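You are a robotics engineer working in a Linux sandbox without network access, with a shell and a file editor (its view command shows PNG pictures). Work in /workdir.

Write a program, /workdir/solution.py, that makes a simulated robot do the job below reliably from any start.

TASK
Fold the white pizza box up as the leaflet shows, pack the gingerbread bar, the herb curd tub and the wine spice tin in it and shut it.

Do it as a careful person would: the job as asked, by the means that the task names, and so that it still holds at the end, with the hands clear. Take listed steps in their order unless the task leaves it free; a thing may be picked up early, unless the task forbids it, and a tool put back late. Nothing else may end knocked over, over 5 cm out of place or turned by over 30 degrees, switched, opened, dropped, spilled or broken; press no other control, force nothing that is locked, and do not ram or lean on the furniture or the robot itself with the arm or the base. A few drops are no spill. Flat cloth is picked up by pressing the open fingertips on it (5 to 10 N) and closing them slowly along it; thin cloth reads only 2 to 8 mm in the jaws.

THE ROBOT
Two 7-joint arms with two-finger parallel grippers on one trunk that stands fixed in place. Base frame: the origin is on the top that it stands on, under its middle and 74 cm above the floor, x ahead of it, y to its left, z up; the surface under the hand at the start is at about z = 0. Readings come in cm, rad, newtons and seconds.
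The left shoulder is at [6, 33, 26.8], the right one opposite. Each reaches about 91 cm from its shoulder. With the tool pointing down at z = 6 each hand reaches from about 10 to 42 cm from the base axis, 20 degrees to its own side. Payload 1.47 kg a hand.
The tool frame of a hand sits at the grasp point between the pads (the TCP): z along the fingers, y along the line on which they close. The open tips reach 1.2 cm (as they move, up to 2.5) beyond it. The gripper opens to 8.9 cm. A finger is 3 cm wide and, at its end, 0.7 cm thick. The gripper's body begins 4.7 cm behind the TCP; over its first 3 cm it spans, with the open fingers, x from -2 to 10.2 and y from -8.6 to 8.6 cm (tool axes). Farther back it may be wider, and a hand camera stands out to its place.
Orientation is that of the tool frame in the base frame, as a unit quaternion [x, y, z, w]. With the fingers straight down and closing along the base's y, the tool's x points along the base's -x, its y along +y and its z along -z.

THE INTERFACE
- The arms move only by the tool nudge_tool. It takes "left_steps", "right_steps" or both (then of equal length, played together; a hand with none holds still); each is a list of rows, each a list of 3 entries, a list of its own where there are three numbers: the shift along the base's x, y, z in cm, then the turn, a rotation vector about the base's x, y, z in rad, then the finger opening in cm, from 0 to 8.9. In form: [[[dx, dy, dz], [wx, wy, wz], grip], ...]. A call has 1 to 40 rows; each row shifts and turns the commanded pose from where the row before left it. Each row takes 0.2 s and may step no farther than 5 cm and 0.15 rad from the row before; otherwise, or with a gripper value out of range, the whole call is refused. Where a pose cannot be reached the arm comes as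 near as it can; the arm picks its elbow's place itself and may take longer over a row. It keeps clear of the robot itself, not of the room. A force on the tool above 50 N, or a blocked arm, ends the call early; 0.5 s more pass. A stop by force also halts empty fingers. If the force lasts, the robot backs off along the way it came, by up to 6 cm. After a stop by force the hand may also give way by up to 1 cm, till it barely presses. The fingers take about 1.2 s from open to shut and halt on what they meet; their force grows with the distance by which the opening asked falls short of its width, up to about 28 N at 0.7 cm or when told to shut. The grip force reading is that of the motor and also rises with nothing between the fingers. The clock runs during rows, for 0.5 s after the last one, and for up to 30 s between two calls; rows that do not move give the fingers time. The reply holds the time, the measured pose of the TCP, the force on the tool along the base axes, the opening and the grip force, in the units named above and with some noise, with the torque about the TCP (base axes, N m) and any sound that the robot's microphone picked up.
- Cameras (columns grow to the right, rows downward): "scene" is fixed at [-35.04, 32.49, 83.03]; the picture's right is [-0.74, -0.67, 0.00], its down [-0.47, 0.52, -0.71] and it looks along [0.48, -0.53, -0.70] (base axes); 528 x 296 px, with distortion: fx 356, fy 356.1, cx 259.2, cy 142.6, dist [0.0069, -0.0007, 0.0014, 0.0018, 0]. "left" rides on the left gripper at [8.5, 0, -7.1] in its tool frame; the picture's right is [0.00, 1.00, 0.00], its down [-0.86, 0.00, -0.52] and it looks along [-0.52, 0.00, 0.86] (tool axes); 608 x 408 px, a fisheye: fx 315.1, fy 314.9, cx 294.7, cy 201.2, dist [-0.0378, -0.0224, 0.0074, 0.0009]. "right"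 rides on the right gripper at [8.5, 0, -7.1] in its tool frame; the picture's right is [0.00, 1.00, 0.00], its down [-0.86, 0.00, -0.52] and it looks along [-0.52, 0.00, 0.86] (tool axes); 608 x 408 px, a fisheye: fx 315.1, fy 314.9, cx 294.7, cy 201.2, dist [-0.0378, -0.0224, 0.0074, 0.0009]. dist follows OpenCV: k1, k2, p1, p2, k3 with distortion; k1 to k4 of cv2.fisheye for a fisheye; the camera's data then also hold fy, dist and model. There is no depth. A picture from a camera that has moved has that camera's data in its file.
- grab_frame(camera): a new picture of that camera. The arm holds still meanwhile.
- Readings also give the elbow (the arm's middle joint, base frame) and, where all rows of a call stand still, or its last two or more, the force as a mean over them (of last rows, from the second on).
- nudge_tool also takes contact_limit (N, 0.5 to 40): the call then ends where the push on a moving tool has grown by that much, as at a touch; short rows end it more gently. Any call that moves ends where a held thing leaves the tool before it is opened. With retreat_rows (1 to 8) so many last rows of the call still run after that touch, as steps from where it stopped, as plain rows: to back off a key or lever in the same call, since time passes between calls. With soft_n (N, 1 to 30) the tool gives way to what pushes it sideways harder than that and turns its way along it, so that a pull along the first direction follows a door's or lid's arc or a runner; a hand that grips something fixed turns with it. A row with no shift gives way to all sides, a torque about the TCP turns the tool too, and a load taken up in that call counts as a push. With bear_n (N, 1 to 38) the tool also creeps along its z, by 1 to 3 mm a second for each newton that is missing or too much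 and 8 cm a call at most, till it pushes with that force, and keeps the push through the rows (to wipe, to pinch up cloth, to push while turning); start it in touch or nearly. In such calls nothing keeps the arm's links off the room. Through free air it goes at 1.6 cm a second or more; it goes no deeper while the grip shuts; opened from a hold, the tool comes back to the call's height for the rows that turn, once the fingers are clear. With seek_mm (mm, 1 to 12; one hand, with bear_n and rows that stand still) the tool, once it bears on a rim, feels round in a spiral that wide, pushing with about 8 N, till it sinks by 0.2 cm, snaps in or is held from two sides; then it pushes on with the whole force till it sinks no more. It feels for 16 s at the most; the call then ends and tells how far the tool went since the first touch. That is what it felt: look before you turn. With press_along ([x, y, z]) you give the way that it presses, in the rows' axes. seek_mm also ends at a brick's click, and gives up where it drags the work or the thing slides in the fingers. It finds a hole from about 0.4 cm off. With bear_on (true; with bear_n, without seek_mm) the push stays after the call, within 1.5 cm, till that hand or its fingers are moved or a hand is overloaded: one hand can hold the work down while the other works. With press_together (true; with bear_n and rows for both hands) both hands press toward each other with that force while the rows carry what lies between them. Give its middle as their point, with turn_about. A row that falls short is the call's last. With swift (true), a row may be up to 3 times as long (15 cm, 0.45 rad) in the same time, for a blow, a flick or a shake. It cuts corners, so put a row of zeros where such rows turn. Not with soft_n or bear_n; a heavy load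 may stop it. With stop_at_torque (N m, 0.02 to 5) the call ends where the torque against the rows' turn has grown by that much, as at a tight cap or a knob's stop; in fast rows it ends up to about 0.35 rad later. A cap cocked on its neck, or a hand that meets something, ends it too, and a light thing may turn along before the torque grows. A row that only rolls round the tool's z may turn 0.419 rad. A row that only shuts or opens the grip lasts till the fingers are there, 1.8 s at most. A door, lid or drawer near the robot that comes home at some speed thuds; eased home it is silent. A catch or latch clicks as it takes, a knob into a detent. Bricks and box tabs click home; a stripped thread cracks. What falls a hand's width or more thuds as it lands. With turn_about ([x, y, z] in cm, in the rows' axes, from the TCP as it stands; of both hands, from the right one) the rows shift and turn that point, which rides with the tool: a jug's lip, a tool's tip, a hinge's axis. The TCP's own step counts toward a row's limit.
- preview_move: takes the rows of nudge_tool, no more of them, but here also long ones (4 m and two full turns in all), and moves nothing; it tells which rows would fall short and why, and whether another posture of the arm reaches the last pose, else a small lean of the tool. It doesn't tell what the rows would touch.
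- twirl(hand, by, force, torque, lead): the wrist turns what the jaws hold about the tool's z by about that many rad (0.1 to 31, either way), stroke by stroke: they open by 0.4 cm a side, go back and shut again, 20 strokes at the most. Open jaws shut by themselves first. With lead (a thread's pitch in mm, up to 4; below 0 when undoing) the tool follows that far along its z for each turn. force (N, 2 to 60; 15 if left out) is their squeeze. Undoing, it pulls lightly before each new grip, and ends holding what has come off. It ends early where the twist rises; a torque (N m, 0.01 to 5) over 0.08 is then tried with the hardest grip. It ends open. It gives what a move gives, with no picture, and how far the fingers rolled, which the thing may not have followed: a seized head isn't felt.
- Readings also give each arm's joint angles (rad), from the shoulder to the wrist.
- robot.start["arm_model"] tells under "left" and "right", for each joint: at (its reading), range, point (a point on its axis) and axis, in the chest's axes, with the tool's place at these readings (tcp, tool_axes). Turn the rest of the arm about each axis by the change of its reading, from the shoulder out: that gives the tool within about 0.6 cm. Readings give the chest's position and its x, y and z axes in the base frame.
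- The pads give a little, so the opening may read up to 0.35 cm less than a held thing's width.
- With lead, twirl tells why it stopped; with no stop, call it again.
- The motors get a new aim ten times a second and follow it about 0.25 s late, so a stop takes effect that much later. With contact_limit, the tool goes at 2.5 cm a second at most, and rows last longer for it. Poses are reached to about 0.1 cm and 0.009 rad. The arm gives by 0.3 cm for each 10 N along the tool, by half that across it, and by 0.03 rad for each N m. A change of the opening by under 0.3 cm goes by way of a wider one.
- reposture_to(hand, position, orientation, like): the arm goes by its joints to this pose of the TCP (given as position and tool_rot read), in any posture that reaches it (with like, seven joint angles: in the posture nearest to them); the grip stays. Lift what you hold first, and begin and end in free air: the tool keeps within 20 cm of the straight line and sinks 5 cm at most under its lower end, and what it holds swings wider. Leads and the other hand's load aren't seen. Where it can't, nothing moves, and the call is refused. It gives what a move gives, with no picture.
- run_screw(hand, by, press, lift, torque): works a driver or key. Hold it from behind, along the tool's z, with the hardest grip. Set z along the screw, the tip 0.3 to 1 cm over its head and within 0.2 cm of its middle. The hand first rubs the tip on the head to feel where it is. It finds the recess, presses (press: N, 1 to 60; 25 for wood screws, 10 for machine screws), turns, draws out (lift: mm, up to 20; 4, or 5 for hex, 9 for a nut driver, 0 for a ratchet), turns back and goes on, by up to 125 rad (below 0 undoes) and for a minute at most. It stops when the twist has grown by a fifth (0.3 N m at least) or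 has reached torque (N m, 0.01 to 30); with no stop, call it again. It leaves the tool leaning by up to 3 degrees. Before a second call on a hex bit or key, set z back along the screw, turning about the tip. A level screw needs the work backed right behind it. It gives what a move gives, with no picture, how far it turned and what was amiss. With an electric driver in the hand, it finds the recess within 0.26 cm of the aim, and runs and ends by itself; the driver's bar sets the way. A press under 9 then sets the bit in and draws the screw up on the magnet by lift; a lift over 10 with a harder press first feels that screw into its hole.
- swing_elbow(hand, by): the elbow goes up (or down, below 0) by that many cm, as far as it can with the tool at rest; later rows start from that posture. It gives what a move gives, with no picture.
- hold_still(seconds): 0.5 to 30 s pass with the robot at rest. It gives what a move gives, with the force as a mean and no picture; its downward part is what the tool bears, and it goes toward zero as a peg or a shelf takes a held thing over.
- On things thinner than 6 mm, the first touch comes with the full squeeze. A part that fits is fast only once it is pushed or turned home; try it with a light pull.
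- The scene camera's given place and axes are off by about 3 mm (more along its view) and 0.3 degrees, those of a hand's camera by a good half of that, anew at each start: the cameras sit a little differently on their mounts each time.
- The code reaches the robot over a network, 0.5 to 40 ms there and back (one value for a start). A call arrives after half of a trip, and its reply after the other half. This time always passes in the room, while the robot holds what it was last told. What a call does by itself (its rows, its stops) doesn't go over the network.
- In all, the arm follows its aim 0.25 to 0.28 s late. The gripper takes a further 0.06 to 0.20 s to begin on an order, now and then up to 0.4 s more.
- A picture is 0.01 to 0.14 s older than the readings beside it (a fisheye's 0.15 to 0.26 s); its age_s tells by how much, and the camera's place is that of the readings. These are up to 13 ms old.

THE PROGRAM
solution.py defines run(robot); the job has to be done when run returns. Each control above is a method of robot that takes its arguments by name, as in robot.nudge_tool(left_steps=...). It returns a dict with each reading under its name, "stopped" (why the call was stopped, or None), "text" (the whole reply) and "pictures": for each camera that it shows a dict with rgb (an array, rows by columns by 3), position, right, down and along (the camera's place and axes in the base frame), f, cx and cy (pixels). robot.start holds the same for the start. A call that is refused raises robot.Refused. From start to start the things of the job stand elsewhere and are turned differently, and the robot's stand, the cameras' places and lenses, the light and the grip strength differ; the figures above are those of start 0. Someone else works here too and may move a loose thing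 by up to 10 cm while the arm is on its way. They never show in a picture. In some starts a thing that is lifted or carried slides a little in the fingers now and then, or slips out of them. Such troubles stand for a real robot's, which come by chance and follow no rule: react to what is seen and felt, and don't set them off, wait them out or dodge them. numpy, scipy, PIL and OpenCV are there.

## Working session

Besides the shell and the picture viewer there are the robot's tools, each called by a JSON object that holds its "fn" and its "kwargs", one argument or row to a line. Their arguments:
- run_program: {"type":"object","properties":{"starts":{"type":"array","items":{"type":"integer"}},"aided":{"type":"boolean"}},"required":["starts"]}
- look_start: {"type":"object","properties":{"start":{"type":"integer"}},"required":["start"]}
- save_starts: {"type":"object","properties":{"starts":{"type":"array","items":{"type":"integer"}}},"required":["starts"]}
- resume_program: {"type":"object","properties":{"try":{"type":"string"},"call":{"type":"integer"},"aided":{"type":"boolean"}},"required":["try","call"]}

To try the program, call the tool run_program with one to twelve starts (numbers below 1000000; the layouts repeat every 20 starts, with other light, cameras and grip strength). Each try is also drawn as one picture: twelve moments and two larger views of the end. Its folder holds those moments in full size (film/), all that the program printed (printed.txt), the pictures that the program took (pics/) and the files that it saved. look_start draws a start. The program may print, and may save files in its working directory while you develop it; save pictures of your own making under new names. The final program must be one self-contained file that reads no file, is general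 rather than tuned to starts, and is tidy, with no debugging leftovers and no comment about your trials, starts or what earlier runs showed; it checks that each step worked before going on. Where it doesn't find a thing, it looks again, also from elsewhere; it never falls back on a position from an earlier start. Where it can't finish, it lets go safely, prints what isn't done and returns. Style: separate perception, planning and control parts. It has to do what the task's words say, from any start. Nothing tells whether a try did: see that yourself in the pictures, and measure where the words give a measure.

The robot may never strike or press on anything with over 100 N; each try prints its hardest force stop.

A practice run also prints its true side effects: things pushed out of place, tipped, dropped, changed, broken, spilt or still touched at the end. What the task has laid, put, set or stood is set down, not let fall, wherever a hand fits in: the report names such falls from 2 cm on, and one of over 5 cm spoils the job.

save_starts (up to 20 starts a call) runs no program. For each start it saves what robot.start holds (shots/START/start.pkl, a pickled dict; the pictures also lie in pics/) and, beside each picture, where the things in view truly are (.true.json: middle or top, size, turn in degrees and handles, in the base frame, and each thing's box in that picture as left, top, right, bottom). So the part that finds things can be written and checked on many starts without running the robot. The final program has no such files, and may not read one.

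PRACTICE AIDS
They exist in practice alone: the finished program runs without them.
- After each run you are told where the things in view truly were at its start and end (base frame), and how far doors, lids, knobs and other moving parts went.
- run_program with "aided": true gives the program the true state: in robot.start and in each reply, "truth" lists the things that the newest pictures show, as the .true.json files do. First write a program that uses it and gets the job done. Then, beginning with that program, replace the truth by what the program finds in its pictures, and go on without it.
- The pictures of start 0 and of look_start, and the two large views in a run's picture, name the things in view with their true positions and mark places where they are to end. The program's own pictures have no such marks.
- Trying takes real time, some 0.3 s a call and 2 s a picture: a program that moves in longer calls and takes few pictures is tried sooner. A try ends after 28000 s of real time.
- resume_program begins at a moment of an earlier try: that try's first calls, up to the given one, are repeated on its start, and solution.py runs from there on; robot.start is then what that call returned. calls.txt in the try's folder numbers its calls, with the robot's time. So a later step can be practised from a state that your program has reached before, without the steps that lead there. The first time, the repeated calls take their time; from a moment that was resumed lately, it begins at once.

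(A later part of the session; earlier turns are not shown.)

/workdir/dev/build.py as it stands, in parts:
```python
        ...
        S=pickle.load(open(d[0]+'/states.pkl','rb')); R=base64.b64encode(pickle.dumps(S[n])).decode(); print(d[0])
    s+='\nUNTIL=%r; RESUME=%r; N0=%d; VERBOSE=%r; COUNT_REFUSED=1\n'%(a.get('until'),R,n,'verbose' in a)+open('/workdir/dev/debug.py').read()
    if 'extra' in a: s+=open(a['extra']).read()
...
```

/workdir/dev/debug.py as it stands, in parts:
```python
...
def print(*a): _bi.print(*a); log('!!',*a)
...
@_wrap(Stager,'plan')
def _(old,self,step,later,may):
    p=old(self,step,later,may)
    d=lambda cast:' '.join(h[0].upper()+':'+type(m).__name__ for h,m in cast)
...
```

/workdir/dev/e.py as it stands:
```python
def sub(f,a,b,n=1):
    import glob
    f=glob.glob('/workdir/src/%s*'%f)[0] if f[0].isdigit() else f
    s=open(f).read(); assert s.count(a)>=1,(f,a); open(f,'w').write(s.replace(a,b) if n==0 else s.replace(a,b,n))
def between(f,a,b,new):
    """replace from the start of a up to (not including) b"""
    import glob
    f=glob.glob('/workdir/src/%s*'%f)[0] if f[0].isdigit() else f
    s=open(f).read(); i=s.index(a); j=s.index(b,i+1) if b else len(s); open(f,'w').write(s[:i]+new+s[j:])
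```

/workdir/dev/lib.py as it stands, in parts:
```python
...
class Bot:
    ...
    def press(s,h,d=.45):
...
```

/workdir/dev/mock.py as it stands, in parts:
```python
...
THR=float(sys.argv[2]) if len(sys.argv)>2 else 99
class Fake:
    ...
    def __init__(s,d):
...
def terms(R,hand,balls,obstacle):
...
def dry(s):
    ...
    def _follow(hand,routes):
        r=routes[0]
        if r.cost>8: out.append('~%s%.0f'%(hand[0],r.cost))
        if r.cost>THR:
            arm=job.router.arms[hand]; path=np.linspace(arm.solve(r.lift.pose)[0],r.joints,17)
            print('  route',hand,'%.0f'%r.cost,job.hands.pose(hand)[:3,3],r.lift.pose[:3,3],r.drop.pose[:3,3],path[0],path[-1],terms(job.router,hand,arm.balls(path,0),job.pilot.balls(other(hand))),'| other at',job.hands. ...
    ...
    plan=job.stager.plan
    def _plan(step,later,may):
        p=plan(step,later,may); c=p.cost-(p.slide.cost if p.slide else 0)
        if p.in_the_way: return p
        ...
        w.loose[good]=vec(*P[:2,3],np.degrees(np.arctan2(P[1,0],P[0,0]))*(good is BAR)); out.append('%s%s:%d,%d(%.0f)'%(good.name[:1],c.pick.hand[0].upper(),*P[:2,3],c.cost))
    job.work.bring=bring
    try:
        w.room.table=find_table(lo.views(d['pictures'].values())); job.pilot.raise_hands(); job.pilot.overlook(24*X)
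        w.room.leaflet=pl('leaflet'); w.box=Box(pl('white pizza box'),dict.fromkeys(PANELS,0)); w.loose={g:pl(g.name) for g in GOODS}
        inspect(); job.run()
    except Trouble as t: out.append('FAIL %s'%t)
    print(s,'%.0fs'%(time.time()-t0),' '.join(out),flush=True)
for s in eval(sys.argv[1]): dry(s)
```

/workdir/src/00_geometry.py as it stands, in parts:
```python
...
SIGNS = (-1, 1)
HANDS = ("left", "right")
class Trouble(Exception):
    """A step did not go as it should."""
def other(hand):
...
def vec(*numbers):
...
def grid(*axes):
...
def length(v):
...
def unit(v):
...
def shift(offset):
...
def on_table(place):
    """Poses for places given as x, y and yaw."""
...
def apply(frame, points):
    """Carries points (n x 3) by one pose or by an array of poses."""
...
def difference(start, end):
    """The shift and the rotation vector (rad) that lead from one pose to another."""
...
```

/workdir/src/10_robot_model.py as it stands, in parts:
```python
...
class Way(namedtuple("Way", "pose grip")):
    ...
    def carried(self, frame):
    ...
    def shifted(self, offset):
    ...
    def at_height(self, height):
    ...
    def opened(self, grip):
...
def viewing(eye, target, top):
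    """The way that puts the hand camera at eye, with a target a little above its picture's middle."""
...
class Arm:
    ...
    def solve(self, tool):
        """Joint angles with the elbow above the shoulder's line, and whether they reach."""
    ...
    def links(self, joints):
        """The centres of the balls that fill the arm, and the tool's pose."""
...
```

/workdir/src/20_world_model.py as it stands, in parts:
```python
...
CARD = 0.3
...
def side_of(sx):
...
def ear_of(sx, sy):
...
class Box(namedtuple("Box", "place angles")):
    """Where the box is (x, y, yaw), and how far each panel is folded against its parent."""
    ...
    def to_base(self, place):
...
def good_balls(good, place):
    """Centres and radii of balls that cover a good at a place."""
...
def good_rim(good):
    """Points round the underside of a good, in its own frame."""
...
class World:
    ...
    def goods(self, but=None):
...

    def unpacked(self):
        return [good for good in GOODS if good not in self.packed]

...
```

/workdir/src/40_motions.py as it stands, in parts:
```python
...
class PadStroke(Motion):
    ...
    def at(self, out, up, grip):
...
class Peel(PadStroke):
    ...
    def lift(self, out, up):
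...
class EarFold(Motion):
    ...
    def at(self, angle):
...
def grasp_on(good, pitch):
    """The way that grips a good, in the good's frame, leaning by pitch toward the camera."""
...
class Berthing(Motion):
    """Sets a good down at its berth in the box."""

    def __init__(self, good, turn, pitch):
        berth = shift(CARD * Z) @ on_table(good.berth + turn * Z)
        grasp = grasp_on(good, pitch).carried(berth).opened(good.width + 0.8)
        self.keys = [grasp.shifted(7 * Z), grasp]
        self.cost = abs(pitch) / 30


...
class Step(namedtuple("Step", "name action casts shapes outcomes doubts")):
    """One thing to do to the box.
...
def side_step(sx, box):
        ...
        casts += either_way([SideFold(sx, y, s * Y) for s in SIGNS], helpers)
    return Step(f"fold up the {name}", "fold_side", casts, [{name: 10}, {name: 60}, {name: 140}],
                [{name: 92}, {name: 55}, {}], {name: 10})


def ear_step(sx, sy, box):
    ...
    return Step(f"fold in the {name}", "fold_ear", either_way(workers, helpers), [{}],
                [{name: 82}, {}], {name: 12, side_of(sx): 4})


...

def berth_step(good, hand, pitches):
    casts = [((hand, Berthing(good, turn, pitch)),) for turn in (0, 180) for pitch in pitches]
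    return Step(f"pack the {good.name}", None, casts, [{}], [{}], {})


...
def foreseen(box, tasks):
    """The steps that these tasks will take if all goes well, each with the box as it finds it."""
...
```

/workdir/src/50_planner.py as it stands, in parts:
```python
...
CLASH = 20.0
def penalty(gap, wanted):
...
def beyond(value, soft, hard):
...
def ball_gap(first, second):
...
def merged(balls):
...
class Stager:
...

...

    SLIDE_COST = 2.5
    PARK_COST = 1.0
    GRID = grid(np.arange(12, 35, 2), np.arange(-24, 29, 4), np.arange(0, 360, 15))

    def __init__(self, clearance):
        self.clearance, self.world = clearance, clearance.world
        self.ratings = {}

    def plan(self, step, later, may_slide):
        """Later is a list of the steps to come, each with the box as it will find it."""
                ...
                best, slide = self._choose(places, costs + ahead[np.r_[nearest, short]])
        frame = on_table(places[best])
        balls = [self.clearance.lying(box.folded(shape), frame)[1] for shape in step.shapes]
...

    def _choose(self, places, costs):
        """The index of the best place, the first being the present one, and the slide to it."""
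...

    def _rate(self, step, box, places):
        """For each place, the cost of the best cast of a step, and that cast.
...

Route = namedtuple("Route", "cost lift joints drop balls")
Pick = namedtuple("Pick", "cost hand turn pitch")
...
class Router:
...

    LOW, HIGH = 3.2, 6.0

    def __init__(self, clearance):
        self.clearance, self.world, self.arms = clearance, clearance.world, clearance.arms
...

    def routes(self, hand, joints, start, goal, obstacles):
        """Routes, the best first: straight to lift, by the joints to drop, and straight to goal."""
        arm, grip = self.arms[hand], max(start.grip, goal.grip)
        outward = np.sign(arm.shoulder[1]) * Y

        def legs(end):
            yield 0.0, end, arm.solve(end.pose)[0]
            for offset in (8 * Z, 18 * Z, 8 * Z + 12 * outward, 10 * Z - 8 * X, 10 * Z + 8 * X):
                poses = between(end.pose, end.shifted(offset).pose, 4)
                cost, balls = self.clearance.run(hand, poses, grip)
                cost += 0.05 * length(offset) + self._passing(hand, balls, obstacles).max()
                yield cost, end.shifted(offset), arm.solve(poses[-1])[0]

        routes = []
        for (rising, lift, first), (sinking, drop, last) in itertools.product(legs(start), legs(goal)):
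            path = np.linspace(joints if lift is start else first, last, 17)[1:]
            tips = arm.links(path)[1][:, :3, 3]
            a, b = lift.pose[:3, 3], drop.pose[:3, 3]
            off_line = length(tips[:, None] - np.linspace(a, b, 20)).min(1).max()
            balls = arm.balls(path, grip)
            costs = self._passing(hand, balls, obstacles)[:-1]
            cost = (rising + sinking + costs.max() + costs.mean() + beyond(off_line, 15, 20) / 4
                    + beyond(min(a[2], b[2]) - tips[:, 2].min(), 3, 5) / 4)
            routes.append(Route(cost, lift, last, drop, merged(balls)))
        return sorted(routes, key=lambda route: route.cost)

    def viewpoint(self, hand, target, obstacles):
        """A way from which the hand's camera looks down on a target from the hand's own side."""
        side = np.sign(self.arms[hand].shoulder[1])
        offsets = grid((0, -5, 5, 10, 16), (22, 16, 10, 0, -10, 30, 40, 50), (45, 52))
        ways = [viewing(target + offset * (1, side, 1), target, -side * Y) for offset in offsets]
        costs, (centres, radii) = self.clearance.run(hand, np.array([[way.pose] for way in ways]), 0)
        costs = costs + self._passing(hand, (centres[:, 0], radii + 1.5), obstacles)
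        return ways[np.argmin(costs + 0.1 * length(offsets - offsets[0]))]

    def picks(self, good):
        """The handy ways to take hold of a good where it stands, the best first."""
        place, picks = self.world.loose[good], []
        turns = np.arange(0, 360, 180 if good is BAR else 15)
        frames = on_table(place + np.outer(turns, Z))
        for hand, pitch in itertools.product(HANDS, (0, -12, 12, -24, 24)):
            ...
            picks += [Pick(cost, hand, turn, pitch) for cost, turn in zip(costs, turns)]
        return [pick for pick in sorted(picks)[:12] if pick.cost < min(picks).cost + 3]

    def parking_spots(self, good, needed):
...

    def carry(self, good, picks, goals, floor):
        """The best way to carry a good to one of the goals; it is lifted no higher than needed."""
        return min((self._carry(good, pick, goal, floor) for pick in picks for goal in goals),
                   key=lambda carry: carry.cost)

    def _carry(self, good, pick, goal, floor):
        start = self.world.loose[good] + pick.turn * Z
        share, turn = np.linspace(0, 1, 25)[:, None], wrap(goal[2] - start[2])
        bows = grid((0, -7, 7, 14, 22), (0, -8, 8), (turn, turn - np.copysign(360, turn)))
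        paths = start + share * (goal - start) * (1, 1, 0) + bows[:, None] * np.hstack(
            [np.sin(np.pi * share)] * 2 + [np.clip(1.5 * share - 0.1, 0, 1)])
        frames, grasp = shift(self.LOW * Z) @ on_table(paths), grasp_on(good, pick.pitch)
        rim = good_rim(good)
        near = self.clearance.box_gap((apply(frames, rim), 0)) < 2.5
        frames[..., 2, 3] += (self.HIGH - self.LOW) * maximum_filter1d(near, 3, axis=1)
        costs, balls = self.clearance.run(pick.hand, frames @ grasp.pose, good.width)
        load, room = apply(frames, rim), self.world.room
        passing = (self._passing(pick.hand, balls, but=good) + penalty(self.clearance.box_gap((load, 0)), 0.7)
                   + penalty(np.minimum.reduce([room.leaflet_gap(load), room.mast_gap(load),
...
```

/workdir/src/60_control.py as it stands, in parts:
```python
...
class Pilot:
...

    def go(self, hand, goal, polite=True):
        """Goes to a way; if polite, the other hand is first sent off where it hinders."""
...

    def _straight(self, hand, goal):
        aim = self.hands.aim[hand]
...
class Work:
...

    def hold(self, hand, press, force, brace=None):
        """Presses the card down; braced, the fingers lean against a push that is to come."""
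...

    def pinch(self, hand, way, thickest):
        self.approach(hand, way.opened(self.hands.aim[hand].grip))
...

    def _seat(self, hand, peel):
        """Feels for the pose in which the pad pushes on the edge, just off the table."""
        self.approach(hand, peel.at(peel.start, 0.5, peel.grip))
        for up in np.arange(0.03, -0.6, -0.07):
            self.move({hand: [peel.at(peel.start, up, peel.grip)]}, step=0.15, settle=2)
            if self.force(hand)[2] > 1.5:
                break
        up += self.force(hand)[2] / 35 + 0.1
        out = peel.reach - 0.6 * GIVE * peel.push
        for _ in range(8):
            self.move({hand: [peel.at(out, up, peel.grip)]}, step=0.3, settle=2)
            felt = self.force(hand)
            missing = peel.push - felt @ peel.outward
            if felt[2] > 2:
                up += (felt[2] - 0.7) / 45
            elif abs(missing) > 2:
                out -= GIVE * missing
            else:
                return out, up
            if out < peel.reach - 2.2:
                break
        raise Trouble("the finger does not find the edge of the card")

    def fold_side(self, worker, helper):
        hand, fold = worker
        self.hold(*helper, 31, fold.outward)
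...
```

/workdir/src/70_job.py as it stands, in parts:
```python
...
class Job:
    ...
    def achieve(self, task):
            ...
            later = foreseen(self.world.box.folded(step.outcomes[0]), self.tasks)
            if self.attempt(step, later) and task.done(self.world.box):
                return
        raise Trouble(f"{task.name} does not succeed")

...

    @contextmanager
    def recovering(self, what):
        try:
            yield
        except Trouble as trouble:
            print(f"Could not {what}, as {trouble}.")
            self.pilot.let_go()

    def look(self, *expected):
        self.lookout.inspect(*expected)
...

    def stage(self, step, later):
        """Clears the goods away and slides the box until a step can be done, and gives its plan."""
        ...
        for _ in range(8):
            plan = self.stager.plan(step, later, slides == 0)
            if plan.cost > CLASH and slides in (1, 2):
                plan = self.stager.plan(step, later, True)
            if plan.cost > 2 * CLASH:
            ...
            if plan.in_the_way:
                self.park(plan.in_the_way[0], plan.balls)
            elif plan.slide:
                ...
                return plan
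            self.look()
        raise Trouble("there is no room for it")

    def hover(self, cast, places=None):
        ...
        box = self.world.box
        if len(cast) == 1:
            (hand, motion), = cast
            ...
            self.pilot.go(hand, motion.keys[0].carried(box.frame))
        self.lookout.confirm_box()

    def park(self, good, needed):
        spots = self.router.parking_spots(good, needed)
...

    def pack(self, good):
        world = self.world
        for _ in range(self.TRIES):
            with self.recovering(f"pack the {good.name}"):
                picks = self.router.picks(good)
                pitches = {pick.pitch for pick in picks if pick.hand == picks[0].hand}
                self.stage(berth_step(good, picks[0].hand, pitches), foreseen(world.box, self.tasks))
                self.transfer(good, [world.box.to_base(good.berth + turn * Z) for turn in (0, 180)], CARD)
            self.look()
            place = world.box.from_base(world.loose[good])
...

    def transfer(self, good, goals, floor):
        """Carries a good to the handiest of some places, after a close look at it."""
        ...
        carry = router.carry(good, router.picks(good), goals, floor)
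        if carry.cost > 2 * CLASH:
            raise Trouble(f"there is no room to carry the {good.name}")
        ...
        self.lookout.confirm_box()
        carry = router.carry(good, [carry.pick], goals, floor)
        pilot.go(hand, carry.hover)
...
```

```bash
cd /workdir; python3 - <<'EOF'
import sys; sys.path.insert(0,'dev')
from e import *
# ---- routing
sub('50','"cost lift joints drop balls"','"cost lift postures drop balls"')
between('50','    def routes(self','    def picks(self','''    def routes(self, hand, joints, start, goal, obstacles):
        """Routes, the best first: straight to lift, by the joints to drop, and straight to goal.

        Where no single swing of the joints is free, it is made in two, by way of another posture.
        """
        arm, grip = self.arms[hand], max(start.grip, goal.grip)
        (rising, lifts, firsts), (sinking, drops, lasts) = (
            self._legs(hand, end, grip, obstacles) for end in (start, goal))
        firsts[0] = joints
        swing = partial(self._swing, hand, grip, obstacles)
        costs = rising[:, None] + swing(firsts[:, None], lasts) + sinking
        options = [(costs[a, b], a, b, [lasts[b]]) for a, b in np.ndindex(costs.shape)]
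        if costs.min() > 5:
            share = np.random.default_rng(0).uniform(-1, 1, (150, 7))
            vias = (firsts[1] + lasts[1]) / 2 + share * (self.DETOUR + np.abs(firsts[1] - lasts[1]) / 2)
            vias[:, 2] = 0
            vias = vias[(vias[:, 3] > 0.5) & (vias[:, 5] > 0.5) & (Clearance.strain(vias) < 1)]
            out = rising[:, None] + swing(firsts[:, None], vias)
            back = sinking[:, None] + swing(vias, lasts[:, None])
            options += [(1 + out[a, v] + back[b, v], a, b, [vias[v], lasts[b]])
                        for v, (a, b) in enumerate(zip(out.argmin(0), back.argmin(0)))]
        routes = []
        for cost, a, b, postures in sorted(options, key=lambda option: option[0])[:8]:
            path = np.linspace([firsts[a], *postures[:-1]], postures, 10).reshape(-1, 7)
            routes.append(Route(cost, lifts[a], postures, drops[b], merged(arm.balls(path, grip))))
        return routes

    def _legs(self, hand, end, grip, obstacles):
        """Ways that lie straight off the end of a route, with their costs and their postures."""
        outward = np.sign(self.arms[hand].shoulder[1]) * Y
        offsets = np.array([0 * Z, 8 * Z, 18 * Z, 8 * Z + 12 * outward, 10 * Z - 8 * X, 10 * Z + 8 * X])
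        poses = np.array([between(end.pose, end.shifted(offset).pose, 4) for offset in offsets])
        costs, balls = self.clearance.run(hand, poses, grip)
        costs += 0.05 * length(offsets) + self._passing(hand, balls, obstacles).max(1)
        costs[0] = 0
        return costs, [end.shifted(offset) for offset in offsets], self.arms[hand].solve(poses[:, -1])[0]

    def _swing(self, hand, grip, obstacles, first, last):
        """The cost of going evenly from the joint angles first to those of last."""
        arm, path = self.arms[hand], np.linspace(first, last, 15)
        tips = arm.links(path)[1][..., :3, 3]
        chord = unit(tips[-1] - tips[0])
        off_line = length(np.cross(tips - tips[0], chord)).max(0)
        sag = np.minimum(tips[0], tips[-1])[..., 2] - tips[..., 2].min(0)
        costs = self._passing(hand, arm.balls(path[1:], grip), obstacles)
        return (costs.max(0) + costs.mean(0) - costs[-1] + 0.1 * np.abs(last - first).max(-1)
                + (beyond(off_line, 15, 20) + beyond(sag, 3, 5)) / 4)

    def viewpoint(self, hand, joints, target, obstacles):
        """A way from which the hand's camera looks down on a target from the hand's own side."""
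        side = np.sign(self.arms[hand].shoulder[1])
        offsets = grid((0, -5, 5, 10, 16), (22, 16, 10, 0, -10, 30, 40, 50), (45, 52))
        ways = [viewing(target + offset * (1, side, 1), target, top) for top in (X, -X, Y, -Y) for offset in offsets]
        poses = np.array([way.pose for way in ways])
        costs, (centres, radii) = self.clearance.run(hand, poses[:, None], 0)
        costs += self._passing(hand, (centres[:, 0], radii + 1.5), obstacles)
        costs += 0.25 * np.abs(self.arms[hand].solve(poses)[0] - joints).max(-1)
        return ways[np.argmin(costs + np.tile(0.12 * length(offsets - offsets[0]), 4))]

''')
sub('50','''    LOW, HIGH = 3.2, 6.0
''','''    LOW, HIGH = 3.2, 6.0
    DETOUR = vec(0.5, 0.7, 0, 0.7, 0.6, 0.7, 0)
''')
between('60','    def go(self, hand, goal, polite','    def _straight','''    def posture(self, hand, way):
        return self.arms[hand].balls(self.arms[hand].solve(way.pose)[0], way.grip)

    def routes(self, hand, goal, obstacles):
        return self.router.routes(hand, self.hands.joints(hand), self.hands.aim[hand], goal, obstacles)

    def go(self, hand, goal, polite=True):
        """Goes to a way; if polite, the other hand is first sent off where it hinders."""
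        offset, turn = difference(self.hands.aim[hand].pose, goal.pose)
        if length(offset) > 2.5 or length(turn) > 0.2:
            routes = self.routes(hand, goal, [self.balls(other(hand))])
            met = ball_gap(self.posture(hand, goal), self.balls(other(hand))) < 2
            if polite and (met or routes[0].cost > 4):
                self.make_way(other(hand), self.routes(hand, goal, [])[0].balls)
                routes = self.routes(hand, goal, [self.balls(other(hand))])
            self._follow(hand, routes)
        self._straight(hand, goal)

    def go_both(self, goals):
        """Takes both hands to their goals, in the easier order."""
        def cost(first):
            second = other(first)
            met = penalty(ball_gap(self.posture(first, goals[first]), self.balls(second)), 2)
            return (min(met + self.routes(first, goals[first], [self.balls(second)])[0].cost, CLASH / 2)
                    + self.routes(second, goals[second], [self.posture(first, goals[first])])[0].cost)

        first = min(HANDS, key=cost)
        self.go(first, goals[first])
        self.go(other(first), goals[other(first)], False)

    def make_way(self, hand, needed):
        """Takes a hand out of the balls that the other arm needs, and keeps its eye on the box."""
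        if ball_gap(self.balls(hand), needed) < 3:
            box = self.router.world.box
            self.go(hand, self.viewpoint(hand, self.AHEAD if box is None else box.middle,
                                         [needed, self.balls(other(hand))]), False)

    def make_way_for(self, hand, ways):
        self.make_way(other(hand), merged(self.router.clearance.track(hand, ways)[1]))

    def viewpoint(self, hand, target, obstacles):
        return self.router.viewpoint(hand, self.hands.joints(hand), target, obstacles)

    def overlook(self, target):
        """Both hands go where they see a target from their own sides."""
        first = "left" if target[1] < 0 else "right"
        goals = {first: self.viewpoint(first, target, [])}
        goals[other(first)] = self.viewpoint(other(first), target, [self.posture(first, goals[first])])
        self.go_both(goals)

    def raise_hands(self):
        aims = self.hands.aim
        self.hands.move({hand: [aims[hand].at_height(max(aims[hand].pose[2, 3], self.HIGH + 3)).opened(0)]
                         for hand in HANDS})

    def _follow(self, hand, routes):
        for route in routes:
            if route.cost > 2 * CLASH:
                break
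            self._straight(hand, route.lift)
            poses = [self.arms[hand].links(joints)[1] for joints in route.postures[:-1]] + [route.drop.pose]
            if self.hands.reposture(hand, route.postures[0], poses[0]):
                if len(poses) == 1 or self.hands.reposture(hand, route.postures[1], poses[1]):
                    return
                break
        raise Trouble(f"there is no free way for the {hand} hand")

''')
between('70','        if len(cast) == 1:','        self.lookout.confirm_box()','''        goals = {hand: motion.keys[0].carried(box.frame) for hand, motion in cast}
        if len(cast) == 2:
            self.pilot.go_both(goals)
        else:
            (hand, motion), = cast
            frames = on_table([box.place] if places is None else places)
            self.pilot.make_way_for(hand, [key.carried(frame) for frame in frames for key in motion.keys])
            self.pilot.go(hand, goals[hand])
''')
# ---- ears bent back, seat, hold
sub('40','''    return Step(f"fold up the {name}", "fold_side", casts, [{name: 10}, {name: 60}, {name: 140}],
                [{name: 92}, {name: 55}, {}], {name: 10})''','''    ears = [ear_of(sx, sy) for sy in SIGNS]
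    return Step(f"fold up the {name}", "fold_side", casts, [{name: 10}, {name: 60}, {name: 140}],
                [{name: 92, **dict.fromkeys(ears, -40)}, {name: 80}, {name: 55}, {}],
                {name: 10, **dict.fromkeys(ears, 10)})''')
sub('40','[{name: 82}, {}], {name: 12, side_of(sx): 4})','[{name: 82}, {name: 50}, {name: 10}, {}], {name: 12, side_of(sx): 4})')
between('60','    def hold(self','    def pinch','''    def hold(self, hand, press, force, brace=0 * Z):
        """Presses the card down; braced, the fingers lean against a push that is to come."""
        self.approach(hand, press.contact.shifted(0.5 * Z))
        inward = apply(np.linalg.inv(self.world.box.frame), self.hands.arm(hand).shoulder[None])[0]
        deeper = 0.3 * unit((inward - press.contact.pose[:3, 3]) * (1, 1, 0)) - Z
        offset = force / 45 * deeper
        for _ in range(6):
            self.move({hand: [press.contact.shifted(offset)]}, step=0.15, settle=2)
            felt = self.force(hand)
            slack = (felt + 5 * brace) @ brace * (felt[2] > force / 2)
            if felt[2] > 0.87 * force and abs(slack) < 3:
                return
            offset = offset + np.clip((force - felt[2]) / 35, 0, 0.5) * deeper + 0.8 * GIVE * slack * brace
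        if felt[2] < 0.7 * force:
            raise Trouble("the holding hand finds nothing to press on")

''')
between('60','    def _seat(self','    def fold_side','''    def _seat(self, hand, peel):
        """Feels for the pose in which the pad pushes on the edge, just off the table."""
        for lower in (0, 0.06, 0.12):
            self.approach(hand, peel.at(peel.start, 0.5, peel.grip))
            for up in np.arange(0.03, -0.6, -0.07):
                self.move({hand: [peel.at(peel.start, up, peel.grip)]}, step=0.15, settle=2)
                if self.force(hand)[2] > 1.5:
                    break
            out, up = peel.reach - 0.6 * GIVE * peel.push, up + self.force(hand)[2] / 35 - lower
            for _ in range(8):
                self.move({hand: [peel.at(out, up, peel.grip)]}, step=0.3, settle=2)
                felt = self.force(hand)
                missing = peel.push - felt @ peel.outward
                if felt[2] > 2 and missing < peel.push - 3:
                    up += (felt[2] - 0.7) / 45
                elif abs(missing) > 2:
                    out -= min(GIVE * missing, 0.6)
                else:
                    return out, up
                if out < peel.reach - GIVE * (peel.push - missing) - 1.5:
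                    break
            self.move({hand: [self.way(hand).shifted(0.6 * Z), peel.at(peel.start, 1, peel.grip)]}, step=1)
        raise Trouble("the finger does not find the edge of the card")

''')
sub('dev/mock.py',"path=np.linspace(arm.solve(r.lift.pose)[0],r.joints,17)","path=np.linspace([arm.solve(r.lift.pose)[0],*r.postures[:-1]],r.postures,17).transpose(1,0,2).reshape(-1,7)")
sub('dev/mock.py',"if r.cost>8: out.append('~%s%.0f'%(hand[0],r.cost))","if r.cost>8: out.append('~%s%.0f'%(hand[0],r.cost))\n        job.vias=getattr(job,'vias',0)+len(r.postures)-1")
sub('dev/mock.py',"print(s,'%.0fs'%(time.time()-t0),","print(s,'%.0fs'%(time.time()-t0),'v%d'%job.vias,")
sub('dev/mock.py',"    job.work.bring=bring\n","""    job.work.bring=bring
    carry=job.router.carry
    def _carry(good,picks,goals,floor):
        c=carry(good,picks,goals,floor)
        if c.cost>min(THR,9) and len(picks)>1:
            h=c.pick.hand; arm=job.router.arms[h]; q,ok=arm.solve(np.array([p.pose for p in c.path])); b=arm.balls(q,good.width)
            load=apply(np.array([p.pose for p in c.path])@np.linalg.inv(grasp_on(good,c.pick.pitch).pose),good_rim(good))
            print('  carry',s,good.name,'%.0f'%c.cost,c.pick,'npicks',len(picks),w.loose[good],'box',w.box.place,'to',c.release.pose[:3,3],'strain',Clearance.strain(q).max().round(1),'ok',ok.all(),'j7',q[::6,6],terms(job.router,h,b,(np.zeros((1,3))-99,vec(1))),'load %.1f'%job.stager.clearance.box_gap((load,0)).min(),'goods',[round(float(ball_gap(b,good_balls(*e)).min()),1) for e in w.goods(good)])
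        return c
    job.router.carry=_carry
""")
EOF
cat > dev/mk.sh <<'EOF'
#!/bin/bash
# mk.sh "layouts a" "layouts b" thr
cd /workdir; export OMP_NUM_THREADS=1 OPENBLAS_NUM_THREADS=1
python3 dev/mock.py "$1" $3 > tmp/m0.txt 2>&1 &  python3 dev/mock.py "$2" $3 > tmp/m1.txt 2>&1; wait
cat tmp/m0.txt tmp/m1.txt | awk '!s[$0]++' | sed 's/  */ /g; s/\[ /[/g; s/np.float64//g; s/np.int64//g' | cut -c1-${4:-400}
EOF
chmod +x dev/mk.sh; dev/mk.sh "(0,8,10,17)" "(4,12,2,19)" 30
```

```text
 carry 0 gingerbread bar 15 Pick(cost=(2.1572828094481227), hand='right', turn=(0), pitch=24) npicks 10 [10.4 -58.5 171. ] box [22. 4. 255.] to [26.8 3.7 3.4] strain 2.5 ok True j7 [1. 0.4 0. -0.3 -0.2] leaf 8.3(14, 18) wall 16.9(0, 8) mast 12.7(24, 25) ped 0.6(2, 21) box 1.6 other 148.8 wrist 15.9 load 1.0 goods [12.9, 18.8]
0 80s v1 >18,-8,195(1) peelR1 sideR0 >24,-4,180(0) peelL1 sideR5 earL1 earL1 wL:46,28(1) >28,4,150(0) earR0 earR0 peelL0 rontL1 >24,0,180(0) lidR0 lidR1 lidR0 >22,4,255(0) wingL0 wingR0 pkR0 gR:26,2(15) pkR2 hR:18,1(2) pkL2 wL:20,7(2) lidL1 flapL1 lidL0
 carry 8 wine spice tin 61 Pick(cost=(0.918718259315662), hand='right', turn=(75), pitch=0) npicks 12 [29.6 6.4 285. ] box [12. -12. 165.] to [30. 52. 2.9] strain 0.0 ok False j7 [1. 1.1 1.2 1.3 1.3] leaf 6.6(0, 9) wall 20.9(15, 18) mast 6.0(24, 28) ped 6.5(24, 23) box 5.6 other 167.3 wrist 38.3 load 7.1 goods [29.8, 9.7]
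Could not lift the right side, as there is no room to carry the wine spice tin.
8 87s v0 >12,-12,165(1) peelL2 sideL4 hL:46,28(1) FAIL folding the right side does not succeed
 carry 10 gingerbread bar 90 Pick(cost=(1.2706210365038946), hand='right', turn=(0), pitch=24) npicks 6 [8.5 -56.4 238. ] box [34. 20. 195.] to [34.3 15.2 3.4] strain 23.3 ok True j7 [0.3 0. -0.4 -1.6 -1.7] leaf 1.1(7, 18) wall 2.5(0, 20) mast 6.8(16, 18) ped 2.9(7, 17) box -1.3 other 148.7 wrist 14.6 load 0.0 goods [15.7, 31.4]
Could not pack the gingerbread bar, as there is no room to carry the gingerbread bar.
10 79s v0 peelR3 sideL1 wL:38,40(1) >24,8,165(0) peelR1 sideR0 earL0 >34,12,135(0) earL1 wL:42,52(1) >34,24,150(0) earR0 earR0 peelL0 rontL1 >26,8,165(0) lidR2 >24,8,165(0) lidR3 >16,4,180(0) lidR1 wingR1 >34,20,195(0) wingR1 pkR0 pkR0 pkR0 pkR0 pkR0 pkR0 FAIL the gingerbread bar does not get into the box
 carry 17 herb curd tub 61 Pick(cost=(1.2936049010420454), hand='right', turn=(135), pitch=0) npicks 12 [20.2 30.1 219. ] box [20. 4. 165.] to [30. 48. 3.] strain 0.0 ok False j7 [1.5 1.4 1.3 1.3 1.3] leaf 18.3(0, 18) wall 23.7(0, 30) mast 5.3(8, 28) ped 1.5(0, 17) box 8.6 other 167.2 wrist 57.1 load 9.3 goods [22.7, 5.9]
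Could not fold up the right side, as there is no room to carry the herb curd tub.
17 86s v3 >20,4,165(0) ~l9 peelL1 sideR1 peelR3 FAIL folding the right side does not succeed
 carry 4 gingerbread bar 39 Pick(cost=(3.264056578334103), hand='right', turn=(180), pitch=-24) npicks 9 [29.8 -64.7 64. ] box [26. 8. 255.] to [30.8 7.7 3.4] strain 24.0 ok True j7 [2. 2.1 2.4 2.8 2.9] leaf 0.7(7, 8) wall 11.4(0, 18) mast 13.7(24, 28) ped 2.6(11, 23) box 1.5 other 164.9 wrist 14.1 load 1.0 goods [22.1, 16.4]
4 81s v0 >30,8,165(1) peelL0 sideL0 peelR1 sideR0 earL0 >34,4,135(0) earL0 earR0 earR0 peelL0 rontL1 >28,8,165(0) lidR1 lidR2 lidR1 >26,8,255(0) wingL0 wingR0 pkR0 gR:30,6(39) pkR3 hR:22,5(4) pkR1 wR:24,11(2) lidL1 flapR0 lidL0
12 84s v0 peelR1 sideR4 >24,-12,180(0) peelL0 sideL3 wL:38,28(1) >28,-4,165(0) earL1 earL1 >28,4,150(0) earR1 earR0 peelL0 rontL1 >24,0,180(0) lidR0 lidR2 lidR0 >20,-8,270(0) wingL0 wingR0 pkR0 gR:24,-8(4) >24,4,240(0) pkR1 hR:20,2(3) pkL2 wL:23,8(2) lidL1 flapL0 lidL0
2 86s v3 >18,-12,150(0) peelR3 sideR2 wR:46,24(1) >26,16,165(1) peelR0 sideR0 earL0 >24,-4,165(0) earL2 earR3 >28,12,165(0) earR0 peelL0 rontL2 lidR2 lidR2 lidR1 >22,12,255(0) wingL0 wingR1 pkR0 gR:26,10(7) pkR3 hL:18,9(5) >26,12,180(0) pkL2 wL:29,14(2) lidL1 flapL1 lidL0
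Could not pack the herb curd tub, as there is no room to carry the herb curd tub.
19 96s v3 >18,-8,165(1) peelR1 sideL1 hR:34,32(1) >26,4,165(0) peelR0 sideR0 earL0 >22,-8,165(1) earL2 >26,8,150(0) earR1 earR0 peelL0 rontL2 >26,4,165(0) lidR1 lidR2 lidR1 hL:50,32(1) >30,20,285(0) wingL0 wingL0 pkR0 gR:34,21(3) pkL3 pkL3 pkL3 pkL3 pkL3 pkL3 FAIL the herb curd tub does not get into the box
```

```bash
cd /workdir; python3 - <<'EOF'
import sys; sys.path.insert(0,'dev')
from e import *
sub('50','''        return [pick for pick in sorted(picks)[:12] if pick.cost < min(picks).cost + 3]
''','''        best = {}
        for pick in sorted(picks):
            best.setdefault((pick.hand, pick.pitch, pick.turn // 120), pick)
        return [pick for pick in best.values() if pick.cost < min(picks).cost + 5]
''')
between('50','    def carry(self','    def _carry','''    def carry(self, good, picks, goals, floor):
        """The best way to carry a good to one of the goals; it is lifted no higher than needed."""
        def least(pick, goal):
            end = grasp_on(good, pick.pitch).carried(on_table(goal))
            return pick.cost + self.clearance.track(pick.hand, [end])[0]

        hopeful = sorted(itertools.product(picks, goals), key=lambda pair: least(*pair))[:12]
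        return min((self._carry(good, *pair, floor) for pair in hopeful), key=lambda carry: carry.cost)

    def packing(self, good, picks):
        goals = [self.world.box.to_base(good.berth + turn * Z) for turn in (0, 180)]
        return self.carry(good, picks, goals, CARD)

    def parking(self, good, picks, needed):
        goals = [spot + yaw * Z for spot in self.parking_spots(good, needed) for yaw in range(0, 360, 90)]
        return self.carry(good, picks, goals, 0.0)

''')
between('50','    def plan(self, step','        frame = on_table(places[best])','''    def plan(self, step, later, may_slide, toll=lambda: 0):
        """Later is a list of the steps to come, each with the box as it will find it.

        Toll gives any further cost of the step with the box where the world then has it.
        """
        box = self.world.box
        places = box.place[None]
        costs, casts = self._rate(step, box, places)
        best, slide = 0, None
        if may_slide and box.ajar > 45:
            ahead = self._ahead(later)
            efforts = self._effort(places, self.GRID)[0]
            totals = self._rating(step, box) + ahead + efforts + self._setback(step, self.GRID)
            here = self._setback(step, places)[0] + toll() + ahead[efforts.argmin()]
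            if costs[0] + here > totals.min():
                short = np.argsort(totals)[:60]
                places = np.vstack([places, self.GRID[short]])
                costs, casts = self._rate(step, box, places)
                others = ahead[short] + self._setback(step, places[1:])
                best, slide = self._choose(places, costs + np.r_[here, others], toll)
''')
between('50','    def _choose(self','    def _rate(self','''    def _choose(self, places, costs, toll):
        """The index of the best place, the first being the present one, and the slide to it."""
        totals = costs + self._effort(places[:1], places)[0]
        best, slide, least, rated = 0, None, costs[0], []
        for index in np.argsort(totals[1:]) + 1:
            fresh = all(np.abs((places[index] - each) / (5, 5, 10)).max() > 1 for each in rated)
            if totals[index] < least and fresh:
                rated.append(places[index])
                candidate = self._slide(places[index])
                with self.world.supposing(places[index]):
                    total = totals[index] + candidate.cost + toll()
                if total < least:
                    best, slide, least = index, candidate, total
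        return best, slide

    def failed(self, step):
        """Notes that a step went wrong, so that it is next tried at another place."""
        self.failures.append((step.name, self.world.box.place))

    def _setback(self, step, places):
        costs = np.zeros(len(places))
        for place in [place for name, place in self.failures if name == step.name]:
            costs += 3.5 * (self._effort(place[None], places)[0] < self.SLIDE_COST + 0.2)
        return costs

''')
sub('50','''        self.ratings = {}
''','''        self.ratings, self.failures = {}, []
''')
sub('50','SLIDE_COST = 2.5','SLIDE_COST = 4.0')
sub('50','PARK_COST = 1.0','PARK_COST = 2.0')
sub('20','''    def unpacked(self):''','''    @contextmanager
    def supposing(self, place):
        box, self.box = self.box, Box(place, self.box.angles)
        try:
            yield
        finally:
            self.box = box

    def unpacked(self):''')
sub('40','''    def __init__(self, good, turn, pitch):
        berth = shift(CARD * Z) @ on_table(good.berth + turn * Z)
        grasp = grasp_on(good, pitch).carried(berth).opened(good.width + 0.8)
        self.keys = [grasp.shifted(7 * Z), grasp]
        self.cost = abs(pitch) / 30
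''','''    def __init__(self, good, turn, pick):
        berth = shift(CARD * Z) @ on_table(good.berth + turn * Z)
        grasp = grasp_on(good, pick.pitch).carried(berth).opened(good.width + 0.8)
        self.keys = [grasp.shifted(7 * Z), grasp]
        self.cost = pick.cost
''')
sub('40','''def berth_step(good, hand, pitches):
    casts = [((hand, Berthing(good, turn, pitch)),) for turn in (0, 180) for pitch in pitches]''','''def berth_step(good, picks):
    casts = [((pick.hand, Berthing(good, turn, pick)),) for turn in (0, 180) for pick in picks]''')
sub('70','''            if self.attempt(step, later) and task.done(self.world.box):
                return
''','''            felt_right = self.attempt(step, later)
            if felt_right and task.done(self.world.box):
                return
            if not felt_right or task.next_step(self.world.box).name == step.name:
                self.stager.failed(step)
''')
sub('70','''    def stage(self, step, later):''','''    def stage(self, step, later, *toll):''')
sub('70','plan(step, later, slides == 0)','plan(step, later, slides == 0, *toll)')
sub('70','plan(step, later, True)','plan(step, later, True, *toll)')
sub('70','self.park(plan.in_the_way[0], plan.balls)','self.transfer(plan.in_the_way[0], partial(self.router.parking, needed=plan.balls))')
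between('70','    def park(self','            self.look()\n            place','''    def pack(self, good):
        world, router = self.world, self.router
        for _ in range(self.TRIES):
            step = berth_step(good, router.picks(good))
            with self.recovering(step.name):
                self.stage(step, foreseen(world.box, self.tasks),
                           lambda: max(router.packing(good, router.picks(good)).cost - 6, 0))
                self.transfer(good, router.packing)
''')
between('70','    def transfer(self','        if carry.cost > 2','''    def transfer(self, good, plan_carry):
        """Carries a good as planned from its picks, after a close look at it."""
        pilot = self.pilot
        carry = plan_carry(good, self.router.picks(good))
''')
sub('70','carry = router.carry(good, [carry.pick], goals, floor)','carry = plan_carry(good, [carry.pick])')
sub('dev/mock.py','def _plan(step,later,may):\n        p=plan(step,later,may)','def _plan(step,later,may,*a):\n        p=plan(step,later,may,*a)')
sub('dev/mock.py','if c.cost>min(THR,9) and len(picks)>1:','if c.cost>THR and len(picks)==1:')
sub('dev/debug.py','def _(old,self,step,later,may):\n    p=old(self,step,later,may)','def _(old,self,step,later,may,*a):\n    p=old(self,step,later,may,*a)')
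EOF
python3 dev/build.py verbose; (dev/mk.sh "range(0,20,2)" "range(1,20,2)" 12 > tmp/mk.txt &)
```

```text
2522 lines
```

{"fn": "run_program", "kwargs": {
  "starts": [1,3],
  "aided": true
}}

```text
start 1: the program ran to its end; ended at 708 s after 434 calls; force stops 0; side effects: none; picture: runs/057_start1/film.png
truly, at the start (base frame, cm): white pizza box middle [16.6, -8.4, 0.2], turned -174.0 degrees; gingerbread bar middle [33.4, -47.8, 1.0], turned 51.0 degrees; white pizza box inside top [16.7, -8.6, 0.3], turned -174.0 degrees; herb curd tub middle [19.0, 18.1, 1.3], turned 158.0 degrees; wine spice tin middle [33.4, 19.9, 1.1], turned -19.0 degrees; leaflet middle [49.8, -11.4, 13.3], turned -93.0 degrees; white pizza box left front ear middle [26.0, 3.9, 0.2], turned to -0.0 degrees (shut 90.0, open 0.0); white pizza box left lid wing middle [28.4, -29.2, 0.2], turned to 0.0 degrees (shut 90.0, open 0.0); white pizza box left back ear middle [28.3, -18.2, 0.2], turned to 0.0 degrees (shut 90.0, open 0.0); white pizza box left side middle [27.1, -7.3, 0.2], turned to 0.0 degrees (shut 90.0, open 0.0); white pizza box lid middle [18.9, -29.9, 0.2], turned to 0.0 degrees (shut 90.0, open 0.0); white pizza box back wall middle [17.8, -19.4, 0.2], turned to -0.0 degrees (shut 90.0, open 0.0); white pizza box lid flap middle [19.9, -39.9, 0.2], turned to 0.0 degrees (shut 90.0, open 0.0); white pizza box front wall middle [15.5, 2.6, 0.2], turned to -0.0 degrees (shut 90.0, open 0.0); white pizza box wall top middle [15.2, 5.4, 0.2], turned to -0.0 degrees (shut 90.0, open 0.0); white pizza box inner wall middle [14.9, 8.0, 0.2], turned to 0.0 degrees (shut 90.0, open 0.0)
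truly, at the end (base frame, cm): white pizza box middle [32.0, 15.7, 0.2], turned 165.0 degrees; gingerbread bar middle [33.4, -47.8, 1.0], turned 51.0 degrees; white pizza box inside top [32.0, 15.5, 0.3], turned 165.0 degrees; herb curd tub middle [19.0, 18.1, 1.3], turned 158.0 degrees; wine spice tin middle [50.1, 36.1, 1.1], turned -4.0 degrees; leaflet middle [49.8, -11.4, 13.3], turned -93.0 degrees; white pizza box lid flap middle [23.8, -15.0, 0.2], turned to 0.0 degrees (shut 90.0, open 0.0); white pizza box left lid wing middle [35.6, -8.0, 0.2], turned to 0.3 degrees (shut 90.0, open 0.0); white pizza box lid middle [26.5, -5.2, 0.2], turned to 0.0 degrees (shut 90.0, open 0.0); white pizza box right side middle [24.2, 17.8, 2.6], turned to 90.2 degrees (shut 90.0, open 0.0); white pizza box right front ear middle [29.2, 25.3, 2.5], turned to 84.2 degrees (shut 90.0, open 0.0); white pizza box left front ear middle [39.3, 22.3, 2.7], turned to 91.2 degrees (shut 90.0, open 0.0); white pizza box left side middle [40.0, 13.5, 2.6], turned to 87.3 degrees (shut 90.0, open 0.0); white pizza box right back ear middle [24.6, 8.8, 2.5], turned to 85.1 degrees (shut 90.0, open 0.0); white pizza box left back ear middle [35.2, 5.9, 2.7], turned to 84.0 degrees (shut 90.0, open 0.0); white pizza box right lid wing middle [17.1, -3.1, 0.2], turned to 0.3 degrees (shut 90.0, open 0.0)
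truly, parts that move: white pizza box left front ear turns from 90 (shut) to 0 (open) degrees: -0 at the start, -78.5 to 164.1 on the way, 91.2 at the end; white pizza box left lid wing turns from 90 (shut) to 0 (open) degrees: 0 at the start, 0 to 0.3 on the way, 0.3 at the end; white pizza box left back ear turns from 90 (shut) to 0 (open) degrees: 0 at the start, -78.5 to 162.7 on the way, 84 at the end; white pizza box left side turns from 90 (shut) to 0 (open) degrees: 0 at the start, 0 to 161 on the way, 87.3 at the end; white pizza box lid turns from 90 (shut) to 0 (open) degrees: 0 at the start, -0.3 to 0.1 on the way, 0 at the end; white pizza box back wall turns from 90 (shut) to 0 (open) degrees: -0 at the start, -0.2 to 0.3 on the way, -0 at the end; white pizza box lid flap turns from 90 (shut) to 0 (open) degrees: 0 at the start, 0 to 0 on the way, 0 at the end; white pizza box front wall turns from 90 (shut) to 0 (open) degrees: -0 at the start, -0 to 0.2 on the way, 0.2 at the end
Could not fold in the right back ear, as the box does not look as it should.
Stopped, as the box does not look as it should. Not done: folding the right back ear, rolling the front wall, folding the back wall, folding the flap, folding the left wing, folding the right wing, packing the gingerbread bar, packing the herb curd tub, packing the wine spice tin, tucking the lid in, pressing the lid shut.

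start 3: the program ran to its end; ended at 1089 s after 676 calls; force stops 0; side effects: none; picture: runs/057_start3/film.png
truly, at the start (base frame, cm): white pizza box middle [15.5, 2.5, 0.2], turned 175.0 degrees; gingerbread bar middle [37.1, -32.1, 1.0], turned 88.0 degrees; white pizza box inside top [15.4, 2.3, 0.3], turned 175.0 degrees; herb curd tub middle [19.5, 32.9, 1.3], turned 161.0 degrees; wine spice tin middle [31.3, 21.9, 1.1], turned -53.0 degrees; leaflet middle [49.0, 5.0, 13.3], turned -87.0 degrees; white pizza box left front ear middle [26.9, 12.8, 0.2], turned to -0.0 degrees (shut 90.0, open 0.0); white pizza box left back ear middle [25.0, -9.3, 0.2], turned to 0.0 degrees (shut 90.0, open 0.0); white pizza box left side middle [26.0, 1.6, 0.2], turned to 0.0 degrees (shut 90.0, open 0.0); white pizza box left lid wing middle [23.2, -20.1, 0.2], turned to 0.0 degrees (shut 90.0, open 0.0); white pizza box inner wall middle [16.8, 19.0, 0.2], turned to 0.0 degrees (shut 90.0, open 0.0); white pizza box wall top middle [16.6, 16.3, 0.2], turned to -0.0 degrees (shut 90.0, open 0.0); white pizza box back wall middle [14.5, -8.5, 0.2], turned to -0.0 degrees (shut 90.0, open 0.0); white pizza box front wall middle [16.4, 13.6, 0.2], turned to -0.0 degrees (shut 90.0, open 0.0); white pizza box lid middle [13.7, -19.0, 0.2], turned to 0.0 degrees (shut 90.0, open 0.0)
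truly, at the end (base frame, cm): white pizza box middle [27.6, 24.0, 0.2], turned 166.0 degrees; gingerbread bar middle [37.1, -32.1, 1.0], turned 88.0 degrees; white pizza box inside top [27.6, 23.9, 0.3], turned 166.0 degrees; herb curd tub middle [21.4, 40.6, 1.3], turned 155.0 degrees; wine spice tin middle [30.0, 48.0, 1.1], turned -98.0 degrees; white pizza box lid flap middle [19.7, -6.7, 0.2], turned to 0.0 degrees (shut 90.0, open 0.0); white pizza box inner wall middle [29.9, 33.2, 5.5], turned to 63.2 degrees (shut 90.0, open 0.0); white pizza box left lid wing middle [31.4, 0.4, 0.2], turned to 0.1 degrees (shut 90.0, open 0.0); white pizza box wall top middle [30.5, 35.3, 4.3], turned to 42.1 degrees (shut 90.0, open 0.0); white pizza box lid middle [22.2, 3.1, 0.2], turned to -0.0 degrees (shut 90.0, open 0.0); white pizza box right side middle [19.5, 26.1, 2.6], turned to 84.7 degrees (shut 90.0, open 0.0); leaflet middle [49.0, 5.0, 13.3], turned -87.0 degrees; white pizza box left side middle [35.5, 22.0, 2.6], turned to 89.9 degrees (shut 90.0, open 0.0); white pizza box left front ear middle [34.7, 30.9, 2.6], turned to 89.1 degrees (shut 90.0, open 0.0); white pizza box front wall middle [30.1, 33.9, 2.0], turned to 51.3 degrees (shut 90.0, open 0.0); white pizza box left back ear middle [30.8, 14.5, 2.6], turned to 86.6 degrees (shut 90.0, open 0.0)
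truly, parts that move: white pizza box left front ear turns from 90 (shut) to 0 (open) degrees: -0 at the start, -77.7 to 161.3 on the way, 89.1 at the end; white pizza box left back ear turns from 90 (shut) to 0 (open) degrees: 0 at the start, -77.7 to 160.9 on the way, 86.6 at the end; white pizza box left side turns from 90 (shut) to 0 (open) degrees: 0 at the start, 0 to 160.8 on the way, 89.9 at the end; white pizza box left lid wing turns from 90 (shut) to 0 (open) degrees: 0 at the start, 0 to 0.1 on the way, 0.1 at the end; white pizza box inner wall turns from 90 (shut) to 0 (open) degrees: 0 at the start, 0 to 109.6 on the way, 63.2 at the end; white pizza box wall top turns from 90 (shut) to 0 (open) degrees: -0 at the start, -0 to 78 on the way, 42.1 at the end; white pizza box back wall turns from 90 (shut) to 0 (open) degrees: -0 at the start, -0.3 to 0.5 on the way, 0 at the end; white pizza box front wall turns from 90 (shut) to 0 (open) degrees: -0 at the start, -0.1 to 89.9 on the way, 51.3 at the end
Could not fold in the right front ear, as stopped in row 9 (left hand): the force on the tool changed by as much as was asked; the commanded pose now lies on the row's line, as far along as the tool got.
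Could not fold in the right back ear, as stopped in row 9 (right hand): the force on the tool changed by as much as was asked; the commanded pose now lies on the row's line, as far along as the tool got.
Could not lift the front wall, as the finger does not find the edge of the card.
Could not lift the front wall, as the finger does not find the edge of the card.
Stopped, as the box does not look as it should. Not done: rolling the front wall, folding the back wall, folding the flap, folding the left wing, folding the right wing, packing the gingerbread bar, packing the herb curd tub, packing the wine spice tin, tucking the lid in, pressing the lid shut.
```

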